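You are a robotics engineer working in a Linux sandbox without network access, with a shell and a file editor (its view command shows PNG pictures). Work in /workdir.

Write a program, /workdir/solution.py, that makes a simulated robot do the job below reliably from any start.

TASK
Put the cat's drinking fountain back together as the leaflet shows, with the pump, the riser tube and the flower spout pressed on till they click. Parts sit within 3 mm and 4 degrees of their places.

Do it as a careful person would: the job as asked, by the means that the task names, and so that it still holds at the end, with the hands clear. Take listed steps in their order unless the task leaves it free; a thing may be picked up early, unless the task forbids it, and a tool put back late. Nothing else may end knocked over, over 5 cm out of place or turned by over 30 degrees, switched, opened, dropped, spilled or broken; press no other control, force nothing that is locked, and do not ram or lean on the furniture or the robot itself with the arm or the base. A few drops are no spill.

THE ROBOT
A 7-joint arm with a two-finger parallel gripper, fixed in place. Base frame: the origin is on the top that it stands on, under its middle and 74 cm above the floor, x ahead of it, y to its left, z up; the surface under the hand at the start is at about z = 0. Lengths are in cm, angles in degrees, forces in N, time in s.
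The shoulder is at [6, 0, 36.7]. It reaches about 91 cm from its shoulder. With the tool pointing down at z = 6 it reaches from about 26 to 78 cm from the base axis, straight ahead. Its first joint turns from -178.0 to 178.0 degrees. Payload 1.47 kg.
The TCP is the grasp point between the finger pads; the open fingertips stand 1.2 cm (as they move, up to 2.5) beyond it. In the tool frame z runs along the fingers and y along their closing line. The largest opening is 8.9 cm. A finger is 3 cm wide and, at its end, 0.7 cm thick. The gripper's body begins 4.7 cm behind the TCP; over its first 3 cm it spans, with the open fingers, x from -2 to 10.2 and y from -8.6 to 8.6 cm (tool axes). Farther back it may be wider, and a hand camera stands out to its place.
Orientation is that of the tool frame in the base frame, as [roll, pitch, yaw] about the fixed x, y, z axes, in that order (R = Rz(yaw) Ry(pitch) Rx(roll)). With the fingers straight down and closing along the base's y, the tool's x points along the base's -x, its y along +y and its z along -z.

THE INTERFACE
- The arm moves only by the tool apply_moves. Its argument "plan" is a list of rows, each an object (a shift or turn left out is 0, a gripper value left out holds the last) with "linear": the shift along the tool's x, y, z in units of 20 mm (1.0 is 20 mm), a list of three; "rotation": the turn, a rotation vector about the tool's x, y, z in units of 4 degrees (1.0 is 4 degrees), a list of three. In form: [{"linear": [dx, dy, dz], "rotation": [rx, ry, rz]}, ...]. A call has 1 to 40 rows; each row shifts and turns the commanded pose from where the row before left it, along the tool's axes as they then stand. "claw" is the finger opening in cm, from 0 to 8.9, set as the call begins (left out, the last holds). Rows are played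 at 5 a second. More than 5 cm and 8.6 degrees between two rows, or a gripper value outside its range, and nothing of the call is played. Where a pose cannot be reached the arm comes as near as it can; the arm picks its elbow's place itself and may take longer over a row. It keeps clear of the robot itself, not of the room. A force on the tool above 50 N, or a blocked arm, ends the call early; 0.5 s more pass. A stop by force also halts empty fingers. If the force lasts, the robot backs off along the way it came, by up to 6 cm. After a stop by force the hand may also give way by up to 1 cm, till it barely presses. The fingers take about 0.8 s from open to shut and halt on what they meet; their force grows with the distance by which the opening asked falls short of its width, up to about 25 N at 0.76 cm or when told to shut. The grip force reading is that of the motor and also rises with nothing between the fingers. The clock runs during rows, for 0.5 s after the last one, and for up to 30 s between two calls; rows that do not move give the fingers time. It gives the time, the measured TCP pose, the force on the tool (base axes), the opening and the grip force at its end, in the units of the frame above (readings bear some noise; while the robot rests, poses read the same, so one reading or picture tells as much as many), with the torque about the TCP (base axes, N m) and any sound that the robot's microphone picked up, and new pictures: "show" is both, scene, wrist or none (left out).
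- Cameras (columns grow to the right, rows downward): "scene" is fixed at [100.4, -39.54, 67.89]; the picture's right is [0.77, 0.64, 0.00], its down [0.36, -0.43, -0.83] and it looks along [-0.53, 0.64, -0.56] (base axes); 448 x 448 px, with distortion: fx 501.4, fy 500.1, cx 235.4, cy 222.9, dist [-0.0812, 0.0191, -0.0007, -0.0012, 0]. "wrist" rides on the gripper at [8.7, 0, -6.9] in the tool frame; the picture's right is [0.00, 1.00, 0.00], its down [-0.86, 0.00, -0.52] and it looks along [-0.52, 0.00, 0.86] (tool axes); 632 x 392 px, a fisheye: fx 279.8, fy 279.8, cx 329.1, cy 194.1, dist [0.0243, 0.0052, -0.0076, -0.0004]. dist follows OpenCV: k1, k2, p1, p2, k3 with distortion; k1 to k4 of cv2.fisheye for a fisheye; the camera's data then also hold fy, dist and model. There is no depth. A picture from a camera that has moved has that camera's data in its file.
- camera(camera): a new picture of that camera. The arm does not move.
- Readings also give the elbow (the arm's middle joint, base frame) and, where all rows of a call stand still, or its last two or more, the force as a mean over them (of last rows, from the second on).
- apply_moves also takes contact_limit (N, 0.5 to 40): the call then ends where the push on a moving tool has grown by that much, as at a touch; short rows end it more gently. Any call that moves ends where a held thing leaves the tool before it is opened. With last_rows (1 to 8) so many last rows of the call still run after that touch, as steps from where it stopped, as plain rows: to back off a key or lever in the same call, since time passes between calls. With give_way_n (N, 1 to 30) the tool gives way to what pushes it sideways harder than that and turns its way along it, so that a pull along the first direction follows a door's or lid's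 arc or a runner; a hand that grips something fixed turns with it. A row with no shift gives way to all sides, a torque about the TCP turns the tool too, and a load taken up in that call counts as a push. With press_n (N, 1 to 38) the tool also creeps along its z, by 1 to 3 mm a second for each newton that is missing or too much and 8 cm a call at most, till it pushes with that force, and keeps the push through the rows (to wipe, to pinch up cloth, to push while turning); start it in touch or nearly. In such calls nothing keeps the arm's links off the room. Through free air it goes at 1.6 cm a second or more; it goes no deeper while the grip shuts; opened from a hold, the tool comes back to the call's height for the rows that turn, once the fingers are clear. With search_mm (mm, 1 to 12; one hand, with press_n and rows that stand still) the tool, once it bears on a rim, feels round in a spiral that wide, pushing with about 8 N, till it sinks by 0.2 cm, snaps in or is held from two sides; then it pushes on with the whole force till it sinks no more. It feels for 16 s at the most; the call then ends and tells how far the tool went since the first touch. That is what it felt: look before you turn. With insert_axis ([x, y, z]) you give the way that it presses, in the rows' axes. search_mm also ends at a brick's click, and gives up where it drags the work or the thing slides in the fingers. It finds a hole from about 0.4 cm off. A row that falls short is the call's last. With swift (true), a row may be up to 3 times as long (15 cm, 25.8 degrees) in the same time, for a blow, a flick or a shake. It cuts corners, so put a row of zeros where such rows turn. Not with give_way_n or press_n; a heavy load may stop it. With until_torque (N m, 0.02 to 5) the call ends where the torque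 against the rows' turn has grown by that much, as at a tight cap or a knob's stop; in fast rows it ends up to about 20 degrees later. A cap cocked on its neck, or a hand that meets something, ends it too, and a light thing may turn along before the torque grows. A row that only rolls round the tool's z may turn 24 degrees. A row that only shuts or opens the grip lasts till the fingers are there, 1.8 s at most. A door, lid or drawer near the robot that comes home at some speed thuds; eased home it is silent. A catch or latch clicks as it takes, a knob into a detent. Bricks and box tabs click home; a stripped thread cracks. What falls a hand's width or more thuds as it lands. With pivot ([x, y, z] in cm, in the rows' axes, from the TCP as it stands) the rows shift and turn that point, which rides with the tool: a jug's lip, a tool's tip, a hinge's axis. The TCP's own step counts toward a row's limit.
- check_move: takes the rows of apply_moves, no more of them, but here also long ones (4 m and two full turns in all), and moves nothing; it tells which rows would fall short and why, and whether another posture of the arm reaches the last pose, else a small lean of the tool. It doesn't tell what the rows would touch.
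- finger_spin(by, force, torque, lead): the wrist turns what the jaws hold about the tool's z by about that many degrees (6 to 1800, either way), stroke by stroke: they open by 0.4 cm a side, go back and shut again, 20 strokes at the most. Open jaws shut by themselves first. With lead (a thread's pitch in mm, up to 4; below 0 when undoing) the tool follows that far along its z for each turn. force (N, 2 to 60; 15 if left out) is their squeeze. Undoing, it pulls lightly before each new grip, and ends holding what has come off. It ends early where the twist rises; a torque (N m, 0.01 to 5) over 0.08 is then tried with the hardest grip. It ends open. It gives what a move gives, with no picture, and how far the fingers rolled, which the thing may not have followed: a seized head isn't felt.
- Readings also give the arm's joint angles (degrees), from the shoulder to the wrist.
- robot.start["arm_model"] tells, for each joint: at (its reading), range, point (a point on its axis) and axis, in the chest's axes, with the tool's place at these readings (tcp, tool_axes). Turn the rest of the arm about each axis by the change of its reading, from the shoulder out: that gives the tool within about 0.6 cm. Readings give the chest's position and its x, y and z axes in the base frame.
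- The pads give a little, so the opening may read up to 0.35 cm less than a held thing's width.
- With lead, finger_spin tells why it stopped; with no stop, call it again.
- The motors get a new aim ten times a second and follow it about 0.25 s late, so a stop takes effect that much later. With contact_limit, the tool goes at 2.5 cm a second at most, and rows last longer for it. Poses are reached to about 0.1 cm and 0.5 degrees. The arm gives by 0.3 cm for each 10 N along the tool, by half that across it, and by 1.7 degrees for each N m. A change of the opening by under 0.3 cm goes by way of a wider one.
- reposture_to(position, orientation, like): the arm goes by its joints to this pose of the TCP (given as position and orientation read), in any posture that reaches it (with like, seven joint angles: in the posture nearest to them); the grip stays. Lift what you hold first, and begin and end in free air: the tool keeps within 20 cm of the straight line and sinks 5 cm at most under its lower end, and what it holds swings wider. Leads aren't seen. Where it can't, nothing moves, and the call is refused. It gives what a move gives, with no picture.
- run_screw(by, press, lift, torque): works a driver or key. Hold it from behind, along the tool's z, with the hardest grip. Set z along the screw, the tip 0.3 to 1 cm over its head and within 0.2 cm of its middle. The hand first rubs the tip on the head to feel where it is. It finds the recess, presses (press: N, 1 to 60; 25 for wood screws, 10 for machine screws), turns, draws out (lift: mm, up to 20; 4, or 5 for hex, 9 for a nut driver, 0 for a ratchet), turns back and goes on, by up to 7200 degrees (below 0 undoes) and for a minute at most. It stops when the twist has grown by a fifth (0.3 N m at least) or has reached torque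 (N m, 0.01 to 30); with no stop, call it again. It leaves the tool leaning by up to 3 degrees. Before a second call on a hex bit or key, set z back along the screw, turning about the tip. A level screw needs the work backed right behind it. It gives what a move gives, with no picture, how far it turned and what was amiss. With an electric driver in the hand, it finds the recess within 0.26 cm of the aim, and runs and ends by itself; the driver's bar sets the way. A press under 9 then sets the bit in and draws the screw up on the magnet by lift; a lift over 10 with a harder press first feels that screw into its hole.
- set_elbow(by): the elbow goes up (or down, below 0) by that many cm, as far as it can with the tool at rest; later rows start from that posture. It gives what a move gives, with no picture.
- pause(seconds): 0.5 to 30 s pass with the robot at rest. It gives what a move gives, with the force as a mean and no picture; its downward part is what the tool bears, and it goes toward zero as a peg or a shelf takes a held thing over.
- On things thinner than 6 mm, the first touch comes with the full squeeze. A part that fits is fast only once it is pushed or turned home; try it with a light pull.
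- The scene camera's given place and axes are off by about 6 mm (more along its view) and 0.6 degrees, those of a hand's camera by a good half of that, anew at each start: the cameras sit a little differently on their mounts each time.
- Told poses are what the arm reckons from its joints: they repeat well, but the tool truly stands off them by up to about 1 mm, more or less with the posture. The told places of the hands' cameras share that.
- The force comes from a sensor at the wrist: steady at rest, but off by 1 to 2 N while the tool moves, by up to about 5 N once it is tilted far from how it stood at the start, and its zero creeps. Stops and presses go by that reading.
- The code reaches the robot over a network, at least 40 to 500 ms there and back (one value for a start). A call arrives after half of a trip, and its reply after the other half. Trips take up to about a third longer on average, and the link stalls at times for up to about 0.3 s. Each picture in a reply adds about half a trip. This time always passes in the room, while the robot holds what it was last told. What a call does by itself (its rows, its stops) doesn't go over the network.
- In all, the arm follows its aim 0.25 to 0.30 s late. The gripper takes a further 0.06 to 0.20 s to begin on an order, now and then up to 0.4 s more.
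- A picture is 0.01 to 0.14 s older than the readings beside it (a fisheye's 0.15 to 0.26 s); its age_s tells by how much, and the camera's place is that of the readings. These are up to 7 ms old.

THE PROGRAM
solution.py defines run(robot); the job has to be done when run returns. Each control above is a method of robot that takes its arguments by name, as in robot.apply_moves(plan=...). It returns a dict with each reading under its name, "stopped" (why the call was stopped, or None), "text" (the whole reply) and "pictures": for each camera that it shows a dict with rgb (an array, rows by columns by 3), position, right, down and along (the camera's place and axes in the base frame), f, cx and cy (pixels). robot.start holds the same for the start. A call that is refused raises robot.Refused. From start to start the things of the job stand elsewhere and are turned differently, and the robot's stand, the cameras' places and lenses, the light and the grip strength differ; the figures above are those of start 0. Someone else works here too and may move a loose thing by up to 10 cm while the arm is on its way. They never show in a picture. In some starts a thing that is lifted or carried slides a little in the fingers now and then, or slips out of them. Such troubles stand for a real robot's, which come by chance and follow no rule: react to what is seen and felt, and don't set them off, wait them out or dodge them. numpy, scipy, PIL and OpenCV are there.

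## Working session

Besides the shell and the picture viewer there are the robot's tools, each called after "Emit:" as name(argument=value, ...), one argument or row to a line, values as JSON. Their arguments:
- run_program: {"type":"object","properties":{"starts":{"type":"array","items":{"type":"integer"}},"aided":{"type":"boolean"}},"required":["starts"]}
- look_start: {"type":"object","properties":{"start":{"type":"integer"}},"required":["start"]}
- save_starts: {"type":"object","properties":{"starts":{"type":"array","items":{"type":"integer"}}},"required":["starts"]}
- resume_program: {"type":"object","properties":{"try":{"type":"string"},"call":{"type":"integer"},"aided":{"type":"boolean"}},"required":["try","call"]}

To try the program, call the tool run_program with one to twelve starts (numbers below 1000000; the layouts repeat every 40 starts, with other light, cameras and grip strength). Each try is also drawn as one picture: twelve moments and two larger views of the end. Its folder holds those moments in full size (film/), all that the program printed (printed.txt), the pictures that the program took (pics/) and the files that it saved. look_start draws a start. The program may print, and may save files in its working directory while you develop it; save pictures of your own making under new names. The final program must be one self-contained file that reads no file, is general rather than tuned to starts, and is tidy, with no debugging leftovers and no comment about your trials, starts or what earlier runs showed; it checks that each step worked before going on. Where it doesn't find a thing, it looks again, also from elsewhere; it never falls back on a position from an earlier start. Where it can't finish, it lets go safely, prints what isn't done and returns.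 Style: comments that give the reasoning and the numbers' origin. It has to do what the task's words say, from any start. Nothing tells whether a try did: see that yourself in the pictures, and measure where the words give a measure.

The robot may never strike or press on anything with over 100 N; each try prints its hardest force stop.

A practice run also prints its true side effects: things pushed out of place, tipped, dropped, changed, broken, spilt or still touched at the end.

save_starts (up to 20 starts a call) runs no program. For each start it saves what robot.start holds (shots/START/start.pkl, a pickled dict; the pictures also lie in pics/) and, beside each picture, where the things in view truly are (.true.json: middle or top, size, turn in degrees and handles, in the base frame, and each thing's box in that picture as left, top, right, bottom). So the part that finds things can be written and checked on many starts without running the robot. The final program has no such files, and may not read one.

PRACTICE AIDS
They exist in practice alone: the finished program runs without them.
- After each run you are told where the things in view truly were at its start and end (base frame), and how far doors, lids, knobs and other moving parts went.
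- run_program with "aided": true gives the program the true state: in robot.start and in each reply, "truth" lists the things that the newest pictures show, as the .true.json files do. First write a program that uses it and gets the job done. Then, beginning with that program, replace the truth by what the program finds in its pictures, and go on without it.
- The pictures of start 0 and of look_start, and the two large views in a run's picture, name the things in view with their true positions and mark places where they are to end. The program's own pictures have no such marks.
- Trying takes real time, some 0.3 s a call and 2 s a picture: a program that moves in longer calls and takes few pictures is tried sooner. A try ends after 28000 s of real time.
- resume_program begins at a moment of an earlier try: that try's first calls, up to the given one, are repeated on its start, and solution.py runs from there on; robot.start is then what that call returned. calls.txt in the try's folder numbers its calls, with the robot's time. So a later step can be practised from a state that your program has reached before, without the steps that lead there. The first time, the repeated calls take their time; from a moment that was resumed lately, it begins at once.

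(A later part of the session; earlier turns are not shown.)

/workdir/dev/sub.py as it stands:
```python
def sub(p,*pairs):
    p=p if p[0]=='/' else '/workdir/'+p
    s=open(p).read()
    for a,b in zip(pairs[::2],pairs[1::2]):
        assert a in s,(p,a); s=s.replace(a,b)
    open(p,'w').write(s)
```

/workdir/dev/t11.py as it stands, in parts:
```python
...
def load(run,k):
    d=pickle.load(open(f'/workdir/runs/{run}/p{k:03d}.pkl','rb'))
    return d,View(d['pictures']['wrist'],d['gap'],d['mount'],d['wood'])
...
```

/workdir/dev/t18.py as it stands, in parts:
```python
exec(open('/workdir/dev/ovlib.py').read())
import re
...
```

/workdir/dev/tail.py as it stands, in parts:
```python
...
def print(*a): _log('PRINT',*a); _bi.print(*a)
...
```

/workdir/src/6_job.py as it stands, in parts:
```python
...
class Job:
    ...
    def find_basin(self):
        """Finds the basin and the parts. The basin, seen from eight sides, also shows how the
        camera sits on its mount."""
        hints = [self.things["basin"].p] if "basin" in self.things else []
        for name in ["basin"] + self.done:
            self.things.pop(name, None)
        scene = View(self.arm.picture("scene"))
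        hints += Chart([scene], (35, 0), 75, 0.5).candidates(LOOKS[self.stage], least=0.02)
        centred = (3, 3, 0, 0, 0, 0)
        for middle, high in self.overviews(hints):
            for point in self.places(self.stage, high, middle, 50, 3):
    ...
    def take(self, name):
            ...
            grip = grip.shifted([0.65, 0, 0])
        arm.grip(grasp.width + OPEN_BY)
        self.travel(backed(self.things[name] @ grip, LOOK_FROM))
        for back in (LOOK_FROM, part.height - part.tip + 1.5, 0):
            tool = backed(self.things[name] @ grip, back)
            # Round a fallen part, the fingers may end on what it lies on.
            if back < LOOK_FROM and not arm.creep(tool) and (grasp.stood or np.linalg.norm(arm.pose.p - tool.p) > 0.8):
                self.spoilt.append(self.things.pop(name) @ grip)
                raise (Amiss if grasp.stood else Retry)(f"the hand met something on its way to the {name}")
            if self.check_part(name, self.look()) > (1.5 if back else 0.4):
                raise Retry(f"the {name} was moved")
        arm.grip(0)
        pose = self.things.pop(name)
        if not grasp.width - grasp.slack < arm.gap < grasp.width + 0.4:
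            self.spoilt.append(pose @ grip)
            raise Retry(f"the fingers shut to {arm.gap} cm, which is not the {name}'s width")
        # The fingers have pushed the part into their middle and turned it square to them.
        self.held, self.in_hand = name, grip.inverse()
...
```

```bash
cd /workdir; python3 - <<'E'
import sys; sys.path.insert(0,'/workdir/dev')
from sub import sub
sub('src/6_job.py',
'''                raise (Amiss if grasp.stood else Retry)(f"the hand met something on its way to the {name}")
''','''                setback = Amiss if grasp.stood else Retry
                raise setback(f"the hand met something on its way to the {name}")
''',
'''        """Finds the basin and the parts. The basin, seen from eight sides, also shows how the
''','''        """Finds the basin and the loose parts. The basin, seen from eight sides, also shows how the
''')
E
./build.sh final; awk 'length>120' solution.py | wc -l; diff /tmp/src_051/6_job.py src/6_job.py | grep '^>' | cut -c1-125; cp solution.py /tmp/final_055.py; md5sum solution.py
```

```text
1600 solution.py
0
> class Amiss(Retry):
>     """Things do not stand where they were seen, and all have to be found anew."""
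> 
> 
> HIGH = 37       # the height at which the fingers pass over the plant and the leaflet
> MOVED_BY = 10   # how far someone else may move a thing
>         self.wary = False                                        # whether a fast move has been stopped
>         """Follows a route, slowly where it comes near something or is so low that a thing may have
>         been moved into it."""
>         arm, start, body = self.arm, self.arm.aim.p, self.body
> 
>         def risky(pose):
>             straight_up = apart(pose.p, start) < 0.1 and pose.p[2] > start[2]
>             low = pose.of(body)[:, 2].min() < self.table.top + 0.5 and not straight_up
>             return self.wary or low or self.table.clearance([pose], body) < 1.5
> 
>         for slow, stretch in groupby(poses, risky):
>             if not (arm.creep(*stretch) if slow else arm.follow(list(stretch))):
>                 if not arm.stopped:
>                     raise NoWay("the arm fell short on its way")
>                 self.wary |= not slow
>                 raise Amiss(f"the arm stopped on its way: {arm.stopped}")
>         arm.raise_elbow()
>         if column and self.table.clearance(column, self.body) < 0:
>         over_basin = not self.basin_known or apart(pose.p, self.things["basin"].p) < 8.5 + PARTS[self.held].radius / 2
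>             if name not in self.done:
>         """Finds the basin and the loose parts. The basin, seen from eight sides, also shows how the
>         hints = [self.things["basin"].p] if "basin" in self.things else []
>         hints += Chart([scene], (35, 0), 75, 0.5).candidates(LOOKS[self.stage], least=0.02)
>                 if found.support < GOOD_FIT:
>                     raise Amiss("the pictures of the basin do not agree")
>         if found.support < 0.35:
>             raise Amiss("the basin is no longer where it was")
>                 setback = Amiss if grasp.stood else Retry
>                 raise setback(f"the hand met something on its way to the {name}")
>         if not self.basin_known:   # it may stand anywhere near its old place; the open fingers need 5 cm
>             keep_off = MOVED_BY + SHAPES["basin"].radius + max(PARTS[name].radius, 5)
>             spots.sort(key=lambda spot: max(keep_off - apart(spot, self.things["basin"].p), 0))
>             self.spots_used.append(pose.p)
>         elif self.basin_known:   # it may have tipped over, or did not go in because it is not as it seemed
>             raise Amiss(f"the {name} met something above its place")
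>                 self.basin_known &= not isinstance(trouble, Amiss)
16e5356501e98dd4b5482747efc07ade  solution.py
```

Emit:
run_program(
  starts=[146,147,148,149,150,151,152,153,154,155,156,157],
)

```text
start 146: the program ran to its end; ended at 382 s after 254 calls; force stops 0; side effects: none; picture: runs/055_start146/film.png
truly, at the start (base frame, cm): fountain basin middle [47.2, -41.7, 3.6], turned 77.0 degrees; foam block middle [41.1, -20.4, 1.4], turned 59.0 degrees; filter carrier middle [73.5, -26.5, 1.0], turned -150.0 degrees; carbon filter middle [13.5, -19.4, 1.2], turned -180.0 degrees; steel drinking lid middle [24.5, -40.5, 1.4], turned 180.0 degrees; cordless pump middle [36.7, -26.7, 2.0], turned -46.0 degrees; riser tube middle [47.9, -28.8, 3.5], turned 177.0 degrees; flower spout middle [61.3, -43.4, 1.4], turned -180.0 degrees
truly, at the end (base frame, cm): fountain basin middle [47.2, -41.7, 3.6], turned 77.0 degrees; steel drinking lid middle [47.3, -41.8, 8.1], turned -163.0 degrees; flower spout middle [47.2, -41.7, 11.2], turned 121.0 degrees; leaflet middle [48.5, -64.8, 13.3], turned -177.0 degrees

start 147: the program ran to its end; ended at 415 s after 256 calls; force stops 0; side effects: none; picture: runs/055_start147/film.png
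truly, at the start (base frame, cm): fountain basin middle [34.9, -35.3, 3.6], turned 95.0 degrees; foam block middle [22.4, -38.6, 1.4], turned -134.0 degrees; filter carrier middle [62.2, -35.8, 1.0], turned 160.0 degrees; carbon filter middle [6.1, -22.9, 1.2], turned -170.0 degrees; steel drinking lid middle [9.5, -40.5, 1.4], turned -180.0 degrees; cordless pump middle [20.1, -17.6, 2.0], turned -1.0 degrees; riser tube middle [29.9, -15.3, 3.5], turned -64.0 degrees; flower spout middle [43.1, -20.8, 1.4], turned 103.0 degrees; leaflet middle [27.3, -64.7, 13.3], turned 175.0 degrees
truly, at the end (base frame, cm): fountain basin middle [34.9, -35.3, 3.6], turned 95.0 degrees; steel drinking lid middle [34.9, -35.4, 8.1], turned -100.0 degrees; flower spout middle [34.9, -35.3, 11.2], turned 2.0 degrees; leaflet middle [27.3, -64.7, 13.3], turned 175.0 degrees

start 148: the program ran to its end; ended at 532 s after 309 calls; force stops 0; side effects: none; picture: runs/055_start148/film.png
truly, at the start (base frame, cm): fountain basin middle [41.9, 32.2, 3.6], turned -1.0 degrees; foam block middle [16.0, 37.7, 1.4], turned 16.0 degrees; filter carrier middle [39.8, 58.7, 1.0], turned -79.0 degrees; carbon filter middle [23.3, 0.8, 1.2], turned -97.0 degrees; steel drinking lid middle [42.4, 12.0, 1.4], turned 1.0 degrees; cordless pump middle [24.7, 25.0, 2.0], turned 3.0 degrees; riser tube middle [30.0, 38.1, 3.5], turned -159.0 degrees; flower spout middle [20.8, 45.1, 1.4], turned -9.0 degrees
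truly, at the end (base frame, cm): fountain basin middle [41.9, 32.3, 3.6], turned -1.0 degrees; steel drinking lid middle [41.9, 32.4, 8.1], turned 105.0 degrees; flower spout middle [41.9, 32.3, 11.2], turned -47.0 degrees; leaflet middle [65.3, 26.9, 13.3], turned -90.0 degrees
the carrier was moved
the hand met something on its way to the carrier

start 149: the program ran to its end; ended at 430 s after 259 calls; force stops 0; side effects: none; picture: runs/055_start149/film.png
truly, at the start (base frame, cm): fountain basin middle [42.6, -7.8, 3.6], turned 8.0 degrees; foam block middle [18.7, -11.7, 1.4], turned 83.0 degrees; filter carrier middle [70.0, -10.9, 1.0], turned 155.0 degrees; carbon filter middle [0.1, -19.1, 1.2], turned -179.0 degrees; steel drinking lid middle [21.8, -24.3, 1.4], turned -176.0 degrees; cordless pump middle [35.2, -27.6, 2.0], turned 144.0 degrees; riser tube middle [46.3, -34.4, 3.5], turned -176.0 degrees; flower spout middle [44.3, -25.2, 1.4], turned -168.0 degrees; leaflet middle [45.1, -49.4, 13.3], turned -175.0 degrees
truly, at the end (base frame, cm): fountain basin middle [42.6, -7.8, 3.6], turned 8.0 degrees; steel drinking lid middle [42.7, -7.9, 8.1], turned -127.0 degrees; flower spout middle [42.6, -7.8, 11.2], turned -129.0 degrees; leaflet middle [45.1, -49.4, 13.3], turned -175.0 degrees

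start 150: the program ran to its end; ended at 420 s after 275 calls; force stops 0; side effects: none; picture: runs/055_start150/film.png
truly, at the start (base frame, cm): fountain basin middle [51.1, 25.9, 3.6], turned -4.0 degrees; foam block middle [72.5, 17.6, 1.4], turned 129.0 degrees; filter carrier middle [24.7, 23.2, 1.0], turned 2.0 degrees; carbon filter middle [88.7, 9.0, 1.2], turned -24.0 degrees; steel drinking lid middle [70.5, 30.5, 1.4], turned 0.0 degrees; cordless pump middle [37.6, 20.0, 2.0], turned 36.0 degrees; riser tube middle [43.9, -1.3, 3.5], turned -142.0 degrees; flower spout middle [56.1, 9.6, 1.4], turned -165.0 degrees; leaflet middle [46.0, 55.6, 13.3], turned 1.0 degrees
truly, at the end (base frame, cm): fountain basin middle [51.1, 25.9, 3.6], turned -4.0 degrees; steel drinking lid middle [51.2, 26.0, 8.1], turned -4.0 degrees; flower spout middle [51.1, 25.9, 11.2], turned -94.0 degrees; leaflet middle [46.0, 55.6, 13.3], turned 1.0 degrees
the part slipped out of the fingers

start 151: the program ran to its end; ended at 410 s after 262 calls; force stops 0; side effects: none; picture: runs/055_start151/film.png
truly, at the start (base frame, cm): fountain basin middle [41.6, -33.8, 3.6], turned 176.0 degrees; foam block middle [54.8, -35.2, 1.4], turned -98.0 degrees; filter carrier middle [74.7, -30.3, 1.0], turned -171.0 degrees; carbon filter middle [-1.1, -30.9, 1.2], turned 167.0 degrees; steel drinking lid middle [20.2, -38.0, 1.4], turned -175.0 degrees; cordless pump middle [32.8, -20.4, 2.0], turned -52.0 degrees; riser tube middle [29.9, -12.7, 3.5], turned -101.0 degrees; flower spout middle [48.6, -12.8, 1.4], turned -93.0 degrees; leaflet middle [38.6, -63.0, 13.3], turned 173.0 degrees
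truly, at the end (base frame, cm): fountain basin middle [41.6, -33.8, 3.6], turned 176.0 degrees; steel drinking lid middle [41.7, -33.8, 8.1], turned -139.0 degrees; flower spout middle [41.6, -33.8, 11.2], turned -141.0 degrees; leaflet middle [38.6, -63.0, 13.3], turned 173.0 degrees
the filter was moved

start 152: the program ran to its end; ended at 399 s after 238 calls; force stops 0; side effects: none; picture: runs/055_start152/film.png
truly, at the start (base frame, cm): fountain basin middle [42.5, -9.1, 3.6], turned -160.0 degrees; foam block middle [25.6, -14.9, 1.4], turned 32.0 degrees; filter carrier middle [66.5, -35.5, 1.0], turned 147.0 degrees; carbon filter middle [6.5, -19.9, 1.2], turned 173.0 degrees; steel drinking lid middle [26.9, -34.8, 1.4], turned 178.0 degrees; cordless pump middle [67.3, -16.7, 2.0], turned -106.0 degrees; riser tube middle [51.1, -40.5, 3.5], turned -6.0 degrees; flower spout middle [49.9, -33.9, 1.4], turned -170.0 degrees; leaflet middle [49.5, -57.5, 13.3], turned 180.0 degrees
truly, at the end (base frame, cm): fountain basin middle [42.5, -9.1, 3.6], turned -160.0 degrees; steel drinking lid middle [42.4, -9.1, 8.1], turned -160.0 degrees; flower spout middle [42.5, -9.1, 11.2], turned -160.0 degrees

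start 153: the program ran to its end; ended at 407 s after 238 calls; force stops 0; side effects: none; picture: runs/055_start153/film.png
truly, at the start (base frame, cm): fountain basin middle [31.8, 23.5, 3.6], turned 36.0 degrees; foam block middle [53.2, 10.2, 1.4], turned -91.0 degrees; filter carrier middle [65.0, 40.1, 1.0], turned -161.0 degrees; carbon filter middle [14.5, -15.8, 1.2], turned -110.0 degrees; steel drinking lid middle [37.5, -5.0, 1.4], turned -144.0 degrees; cordless pump middle [51.6, 21.5, 2.0], turned 51.0 degrees; riser tube middle [54.1, 31.9, 3.5], turned 12.0 degrees; flower spout middle [45.0, 10.1, 1.4], turned 140.0 degrees
truly, at the end (base frame, cm): fountain basin middle [31.8, 23.5, 3.6], turned 36.0 degrees; steel drinking lid middle [31.9, 23.6, 8.1], turned -114.0 degrees; flower spout middle [31.8, 23.5, 11.2], turned 172.0 degrees

start 154: the program ran to its end; ended at 447 s after 250 calls; force stops 0; side effects: none; picture: runs/055_start154/film.png
truly, at the start (base frame, cm): fountain basin middle [51.4, -26.9, 3.6], turned -3.0 degrees; foam block middle [54.4, -14.2, 1.4], turned -43.0 degrees; filter carrier middle [77.7, -31.8, 1.0], turned 151.0 degrees; carbon filter middle [4.1, -33.9, 1.2], turned -147.0 degrees; steel drinking lid middle [25.3, -36.0, 1.4], turned 180.0 degrees; cordless pump middle [37.9, -17.3, 2.0], turned -36.0 degrees; riser tube middle [64.0, -11.5, 3.5], turned -172.0 degrees; flower spout middle [51.7, -41.6, 1.4], turned 92.0 degrees; leaflet middle [49.9, -59.8, 13.3], turned -177.0 degrees
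truly, at the end (base frame, cm): fountain basin middle [51.4, -26.9, 3.6], turned -3.0 degrees; steel drinking lid middle [51.4, -26.9, 8.1], turned -153.0 degrees; flower spout middle [51.4, -26.9, 11.2], turned -180.0 degrees; leaflet middle [49.9, -59.8, 13.3], turned -177.0 degrees

start 155: the program ran to its end; ended at 367 s after 238 calls; force stops 0; side effects: none; picture: runs/055_start155/film.png
truly, at the start (base frame, cm): fountain basin middle [39.1, -41.4, 3.6], turned 0.0 degrees; foam block middle [20.3, -51.4, 1.4], turned 112.0 degrees; filter carrier middle [36.1, -5.7, 1.0], turned -107.0 degrees; carbon filter middle [21.1, -65.0, 1.2], turned -83.0 degrees; steel drinking lid middle [40.5, -60.5, 1.4], turned -90.0 degrees; cordless pump middle [18.3, -23.4, 2.0], turned 112.0 degrees; riser tube middle [26.3, -40.0, 3.5], turned -68.0 degrees; flower spout middle [46.2, -24.2, 1.4], turned 102.0 degrees; leaflet middle [64.8, -44.0, 13.3], turned -86.0 degrees
truly, at the end (base frame, cm): fountain basin middle [39.1, -41.4, 3.6], turned 0.0 degrees; steel drinking lid middle [39.2, -41.4, 8.1], turned -75.0 degrees; flower spout middle [39.1, -41.4, 11.2], turned -135.0 degrees; leaflet middle [64.8, -44.0, 13.3], turned -86.0 degrees
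the arm finds no way

start 156: the program ran to its end; ended at 388 s after 236 calls; force stops 0; side effects: none; picture: runs/055_start156/film.png
truly, at the start (base frame, cm): fountain basin middle [43.9, 27.6, 3.6], turned -5.0 degrees; foam block middle [30.7, 35.1, 1.4], turned -3.0 degrees; filter carrier middle [15.7, 32.7, 1.0], turned 20.0 degrees; carbon filter middle [75.4, 13.6, 1.2], turned -25.0 degrees; steel drinking lid middle [64.2, 34.4, 1.4], turned 0.0 degrees; cordless pump middle [30.1, 28.0, 2.0], turned 91.0 degrees; riser tube middle [34.2, 11.1, 3.5], turned -3.0 degrees; flower spout middle [34.5, 42.1, 1.4], turned 46.0 degrees; leaflet middle [39.4, 58.5, 13.3], turned -1.0 degrees
truly, at the end (base frame, cm): fountain basin middle [43.9, 27.6, 3.6], turned -5.0 degrees; steel drinking lid middle [44.0, 27.7, 8.1], turned 10.0 degrees; flower spout middle [43.9, 27.6, 11.2], turned 74.0 degrees; leaflet middle [39.4, 58.5, 13.3], turned -1.0 degrees
the arm finds no way

start 157: the program ran to its end; ended at 445 s after 282 calls; force stops 0; side effects: none; picture: runs/055_start157/film.png
truly, at the start (base frame, cm): fountain basin middle [37.4, 21.1, 3.6], turned 152.0 degrees; foam block middle [56.7, 16.6, 1.4], turned 169.0 degrees; filter carrier middle [10.5, 39.6, 1.0], turned 25.0 degrees; carbon filter middle [78.9, 40.6, 1.2], turned -11.0 degrees; steel drinking lid middle [60.5, 40.5, 1.4], turned 0.0 degrees; cordless pump middle [44.2, 45.1, 2.0], turned -44.0 degrees; riser tube middle [27.2, 41.6, 3.5], turned 176.0 degrees; flower spout middle [14.4, 23.3, 1.4], turned 127.0 degrees
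truly, at the end (base frame, cm): fountain basin middle [37.4, 21.1, 3.6], turned 152.0 degrees; steel drinking lid middle [37.5, 21.1, 8.1], turned 2.0 degrees; flower spout middle [37.4, 21.1, 11.2], turned 106.0 degrees
```

```bash
cd /workdir; python3 - <<'E'
import glob,cv2,numpy as np,json
fs=sorted(glob.glob('/workdir/runs/055_start148/pics/*.png'))
sc=[i for i,f in enumerate(fs) if 'scene' in f]
print([fs[i][-13:] for i in sc])
k=sc[-1]; sel=fs[k-5:k+1]
for f in sel:
    j=json.load(open(f[:-3]+'json')); print(f[-13:],np.round(j['position'],1),np.round(j['along'],2))
ims=[cv2.putText(cv2.resize(cv2.imread(f),(474,294) if 'wrist' in f else (474,294)),f[-13:-10],(5,20),0,.6,(255,0,255),2) for f in sel]
cv2.imwrite('/tmp/m.png',np.vstack([np.hstack(ims[:3]),np.hstack(ims[3:])]))
E
```

```text
['000_scene.png', '001_scene.png', '153_scene.png']
122_wrist.png [48.4 37.9 23.9] [-0.39 -0.34 -0.85]
136_wrist.png [25.9 56.  15.6] [ 0.76  0.15 -0.63]
139_wrist.png [28.1 56.4  9.8] [ 0.76  0.15 -0.63]
147_wrist.png [32.3 61.5 20.2] [ 0.29  0.14 -0.95]
150_wrist.png [36.5 63.6 16.4] [ 0.29  0.14 -0.95]
153_scene.png [-2.9 98.6 67.3] [ 0.41 -0.69 -0.59]
```

View /tmp/m.png

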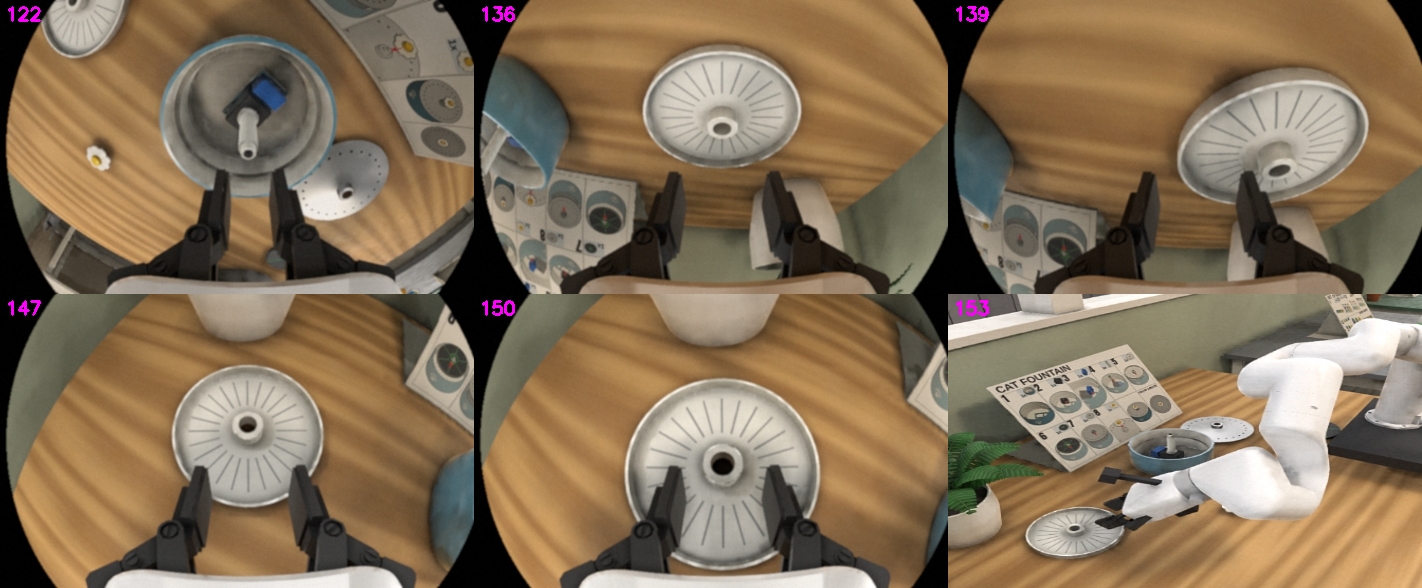

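Emit:
run_program(
  starts=[158,159,160,161,162,163,164,165,166,167,168,169],
)

```text
start 158: the program ran to its end; ended at 460 s after 262 calls; force stops 0; side effects: none; picture: runs/056_start158/film.png
truly, at the start (base frame, cm): fountain basin middle [55.0, 19.5, 3.6], turned -6.0 degrees; foam block middle [41.5, 49.8, 1.4], turned 137.0 degrees; filter carrier middle [21.0, 38.3, 1.0], turned -5.0 degrees; carbon filter middle [84.9, 16.4, 1.2], turned 23.0 degrees; steel drinking lid middle [63.7, 41.3, 1.4], turned 5.0 degrees; cordless pump middle [30.3, 19.6, 2.0], turned 25.0 degrees; riser tube middle [39.7, 27.6, 3.5], turned 19.0 degrees; flower spout middle [41.8, 34.6, 1.4], turned 165.0 degrees
truly, at the end (base frame, cm): fountain basin middle [55.0, 19.5, 3.6], turned -6.0 degrees; steel drinking lid middle [55.0, 19.5, 8.1], turned -6.0 degrees; flower spout middle [55.0, 19.5, 11.2], turned 129.0 degrees

start 159: the program ran to its end; ended at 448 s after 273 calls; force stops 0; side effects: none; picture: runs/056_start159/film.png
truly, at the start (base frame, cm): fountain basin middle [40.4, -9.8, 3.6], turned 109.0 degrees; foam block middle [0.1, -40.2, 1.4], turned -142.0 degrees; filter carrier middle [62.5, -38.0, 1.0], turned 149.0 degrees; carbon filter middle [-3.4, -19.1, 1.2], turned 178.0 degrees; steel drinking lid middle [16.5, -31.9, 1.4], turned -166.0 degrees; cordless pump middle [36.1, -37.8, 2.0], turned -178.0 degrees; riser tube middle [30.3, -42.4, 3.5], turned 34.0 degrees; flower spout middle [46.5, -41.8, 1.4], turned -100.0 degrees
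truly, at the end (base frame, cm): fountain basin middle [40.4, -9.8, 3.6], turned 109.0 degrees; steel drinking lid middle [40.4, -9.7, 8.1], turned -100.0 degrees; flower spout middle [40.4, -9.8, 11.2], turned -116.0 degrees

start 160: the program ran to its end; ended at 441 s after 278 calls; force stops 0; side effects: none; picture: runs/056_start160/film.png
truly, at the start (base frame, cm): fountain basin middle [38.8, 33.3, 3.6], turned -101.0 degrees; foam block middle [36.6, 19.1, 1.4], turned 85.0 degrees; filter carrier middle [10.0, 39.6, 1.0], turned 0.0 degrees; carbon filter middle [78.1, 28.2, 1.2], turned 9.0 degrees; steel drinking lid middle [60.3, 40.7, 1.4], turned 0.0 degrees; cordless pump middle [38.6, 50.0, 2.0], turned -158.0 degrees; riser tube middle [46.7, 13.9, 3.5], turned 8.0 degrees; flower spout middle [28.6, 16.5, 1.4], turned 37.0 degrees
truly, at the end (base frame, cm): fountain basin middle [38.8, 33.3, 3.6], turned -101.0 degrees; steel drinking lid middle [38.9, 33.3, 8.1], turned 19.0 degrees; flower spout middle [38.8, 33.3, 11.2], turned 78.0 degrees; leaflet middle [36.0, 64.5, 13.3], turned -1.0 degrees

start 161: the program ran to its end; ended at 734 s after 448 calls; force stops 0; side effects: none; picture: runs/056_start161/film.png
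truly, at the start (base frame, cm): fountain basin middle [33.9, -41.7, 3.6], turned -27.0 degrees; foam block middle [29.5, -24.0, 1.4], turned -33.0 degrees; filter carrier middle [64.1, -33.8, 1.0], turned -149.0 degrees; carbon filter middle [-8.5, -29.5, 1.2], turned -177.0 degrees; steel drinking lid middle [10.7, -39.4, 1.4], turned -172.0 degrees; cordless pump middle [28.5, -17.9, 2.0], turned 112.0 degrees; riser tube middle [35.8, -18.6, 3.5], turned -156.0 degrees; flower spout middle [45.5, -20.1, 1.4], turned 48.0 degrees
truly, at the end (base frame, cm): fountain basin middle [33.8, -41.7, 3.6], turned -27.0 degrees; steel drinking lid middle [33.9, -41.7, 8.1], turned -147.0 degrees; flower spout middle [33.8, -41.7, 11.2], turned 20.0 degrees; leaflet middle [35.4, -65.2, 13.3], turned -178.0 degrees
the part slipped out of the fingers
the part slipped out of the fingers
the part slipped out of the fingers

start 162: the program ran to its end; ended at 441 s after 273 calls; force stops 0; side effects: none; picture: runs/056_start162/film.png
truly, at the start (base frame, cm): fountain basin middle [45.7, 5.9, 3.6], turned 33.0 degrees; foam block middle [61.0, 0.7, 1.4], turned 71.0 degrees; filter carrier middle [67.4, 18.8, 1.0], turned -140.0 degrees; carbon filter middle [14.9, -26.6, 1.2], turned -105.0 degrees; steel drinking lid middle [32.7, -15.3, 1.4], turned -135.0 degrees; cordless pump middle [67.3, -2.5, 2.0], turned 144.0 degrees; riser tube middle [51.0, -16.7, 3.5], turned -151.0 degrees; flower spout middle [52.7, 24.5, 1.4], turned 162.0 degrees; leaflet middle [70.1, -20.5, 13.3], turned -136.0 degrees
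truly, at the end (base frame, cm): fountain basin middle [45.7, 5.9, 3.6], turned 33.0 degrees; steel drinking lid middle [45.8, 5.9, 8.1], turned -101.0 degrees; flower spout middle [45.7, 5.9, 11.2], turned 112.0 degrees; leaflet middle [70.1, -20.5, 13.3], turned -136.0 degrees
the part slipped out of the fingers

start 163: the program ran to its end; ended at 578 s after 353 calls; force stops 0; side effects: none; picture: runs/056_start163/film.png
truly, at the start (base frame, cm): fountain basin middle [41.7, 12.2, 3.6], turned 53.0 degrees; foam block middle [19.4, -8.5, 1.4], turned 47.0 degrees; filter carrier middle [73.3, 17.8, 1.0], turned -158.0 degrees; carbon filter middle [21.7, -33.2, 1.2], turned -156.0 degrees; steel drinking lid middle [38.1, -18.2, 1.4], turned -135.0 degrees; cordless pump middle [50.5, -4.4, 2.0], turned -144.0 degrees; riser tube middle [52.4, 23.0, 3.5], turned 49.0 degrees; flower spout middle [61.0, 3.6, 1.4], turned -46.0 degrees; leaflet middle [65.9, -22.8, 13.3], turned -129.0 degrees
truly, at the end (base frame, cm): fountain basin middle [41.7, 12.2, 3.6], turned 53.0 degrees; steel drinking lid middle [41.8, 12.3, 8.1], turned -82.0 degrees; flower spout middle [41.7, 12.2, 11.2], turned -35.0 degrees
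the part slipped out of the fingers
the part slipped out of the fingers

start 164: the program ran to its end; ended at 420 s after 239 calls; force stops 0; side effects: none; picture: runs/056_start164/film.png
truly, at the start (base frame, cm): fountain basin middle [33.3, -1.7, 3.6], turned 82.0 degrees; foam block middle [38.9, -26.4, 1.4], turned -149.0 degrees; filter carrier middle [60.1, -23.7, 1.0], turned 165.0 degrees; carbon filter middle [-4.2, -28.7, 1.2], turned 148.0 degrees; steel drinking lid middle [23.7, -26.7, 1.4], turned 2.0 degrees; cordless pump middle [44.2, -23.7, 2.0], turned 84.0 degrees; riser tube middle [44.3, -29.7, 3.5], turned 136.0 degrees; flower spout middle [53.3, -3.4, 1.4], turned 66.0 degrees; leaflet middle [38.8, -50.2, 13.3], turned -176.0 degrees
truly, at the end (base frame, cm): fountain basin middle [32.9, -1.6, 3.6], turned 83.0 degrees; steel drinking lid middle [33.0, -1.6, 8.1], turned 53.0 degrees; flower spout middle [32.9, -1.6, 11.2], turned 87.0 degrees

start 165: the program ran to its end; ended at 472 s after 238 calls; force stops 0; side effects: none; picture: runs/056_start165/film.png
truly, at the start (base frame, cm): fountain basin middle [40.3, -4.4, 3.6], turned 160.0 degrees; foam block middle [45.8, -28.1, 1.4], turned 169.0 degrees; filter carrier middle [78.2, -17.0, 1.0], turned 159.0 degrees; carbon filter middle [7.3, -30.5, 1.2], turned 171.0 degrees; steel drinking lid middle [27.1, -29.6, 1.4], turned -180.0 degrees; cordless pump middle [45.7, -37.6, 2.0], turned -13.0 degrees; riser tube middle [62.5, -25.6, 3.5], turned -2.0 degrees; flower spout middle [56.8, -3.3, 1.4], turned -14.0 degrees; leaflet middle [47.0, -53.8, 13.3], turned -173.0 degrees
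truly, at the end (base frame, cm): fountain basin middle [40.3, -4.4, 3.6], turned 160.0 degrees; steel drinking lid middle [40.4, -4.4, 8.1], turned -125.0 degrees; flower spout middle [40.3, -4.4, 11.2], turned -19.0 degrees

start 166: the program ran to its end; ended at 483 s after 289 calls; force stops 0; side effects: none; picture: runs/056_start166/film.png
truly, at the start (base frame, cm): fountain basin middle [44.5, -25.8, 3.6], turned -174.0 degrees; foam block middle [35.6, -10.3, 1.4], turned 154.0 degrees; filter carrier middle [75.5, -30.9, 1.0], turned -154.0 degrees; carbon filter middle [7.0, -23.7, 1.2], turned -175.0 degrees; steel drinking lid middle [24.5, -35.5, 1.4], turned 180.0 degrees; cordless pump middle [45.2, -12.7, 2.0], turned 11.0 degrees; riser tube middle [45.7, -40.8, 3.5], turned 162.0 degrees; flower spout middle [58.1, -15.4, 1.4], turned -96.0 degrees; leaflet middle [45.7, -57.7, 13.3], turned 175.0 degrees
truly, at the end (base frame, cm): fountain basin middle [44.5, -25.8, 3.6], turned -174.0 degrees; steel drinking lid middle [44.6, -25.9, 8.1], turned 155.0 degrees; flower spout middle [44.5, -25.8, 11.2], turned -130.0 degrees; leaflet middle [45.7, -57.7, 13.3], turned 175.0 degrees
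the part slipped out of the fingers

start 167: the program ran to its end; ended at 393 s after 260 calls; force stops 0; side effects: none; picture: runs/056_start167/film.png
truly, at the start (base frame, cm): fountain basin middle [34.7, -18.4, 3.6], turned -104.0 degrees; foam block middle [33.8, -33.6, 1.4], turned 40.0 degrees; filter carrier middle [67.9, -40.4, 1.0], turned -169.0 degrees; carbon filter middle [11.3, -24.2, 1.2], turned -180.0 degrees; steel drinking lid middle [20.6, -42.4, 1.4], turned 180.0 degrees; cordless pump middle [43.0, -44.4, 2.0], turned -6.0 degrees; riser tube middle [65.9, -14.2, 3.5], turned -91.0 degrees; flower spout middle [43.4, -34.1, 1.4], turned 16.0 degrees
truly, at the end (base frame, cm): fountain basin middle [34.7, -18.4, 3.6], turned -104.0 degrees; steel drinking lid middle [34.8, -18.4, 8.1], turned -179.0 degrees; flower spout middle [34.7, -18.4, 11.2], turned 30.0 degrees

start 168: the program ran to its end; ended at 399 s after 232 calls; force stops 0; side effects: none; picture: runs/056_start168/film.png
truly, at the start (base frame, cm): fountain basin middle [50.4, -10.8, 3.6], turned -11.0 degrees; foam block middle [46.7, -26.2, 1.4], turned -151.0 degrees; filter carrier middle [71.6, -12.6, 1.0], turned -180.0 degrees; carbon filter middle [23.3, 0.0, 1.2], turned -155.0 degrees; steel drinking lid middle [29.5, -20.5, 1.4], turned 180.0 degrees; cordless pump middle [76.0, 9.4, 2.0], turned -117.0 degrees; riser tube middle [52.5, -24.7, 3.5], turned -166.0 degrees; flower spout middle [64.2, 10.4, 1.4], turned 102.0 degrees
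truly, at the end (base frame, cm): fountain basin middle [50.4, -10.8, 3.6], turned -11.0 degrees; steel drinking lid middle [50.5, -10.8, 8.1], turned -160.0 degrees; flower spout middle [50.4, -10.8, 11.2], turned 80.0 degrees; leaflet middle [54.5, -42.0, 13.3], turned 179.0 degrees

start 169: the program ran to its end; ended at 423 s after 268 calls; force stops 0; side effects: none; picture: runs/056_start169/film.png
truly, at the start (base frame, cm): fountain basin middle [49.6, -24.2, 3.6], turned 178.0 degrees; foam block middle [65.5, -11.8, 1.4], turned -40.0 degrees; filter carrier middle [80.2, -27.5, 1.0], turned 153.0 degrees; carbon filter middle [21.0, -12.3, 1.2], turned -176.0 degrees; steel drinking lid middle [29.8, -31.2, 1.4], turned -178.0 degrees; cordless pump middle [62.7, -39.0, 2.0], turned 117.0 degrees; riser tube middle [44.4, -10.8, 3.5], turned 79.0 degrees; flower spout middle [64.6, -28.6, 1.4], turned 166.0 degrees
truly, at the end (base frame, cm): fountain basin middle [49.6, -24.2, 3.6], turned 178.0 degrees; steel drinking lid middle [49.6, -24.3, 8.1], turned -152.0 degrees; flower spout middle [49.6, -24.2, 11.2], turned 133.0 degrees; leaflet middle [55.4, -56.3, 13.3], turned 179.0 degrees
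```

```bash
cd /workdir && md5sum solution.py /tmp/final_055.py && wc -l solution.py && python3 -c "import ast;ast.parse(open('solution.py').read());print('parses')" && grep -nE "open\(|pickle|truth|imwrite|imread|\.save\(|np\.load" solution.py; grep -niE "start [0-9]+|earlier run|trial|debug" solution.py; echo checked
```

```text
16e5356501e98dd4b5482747efc07ade  solution.py
16e5356501e98dd4b5482747efc07ade  /tmp/final_055.py
1600 solution.py
parses
checked
```

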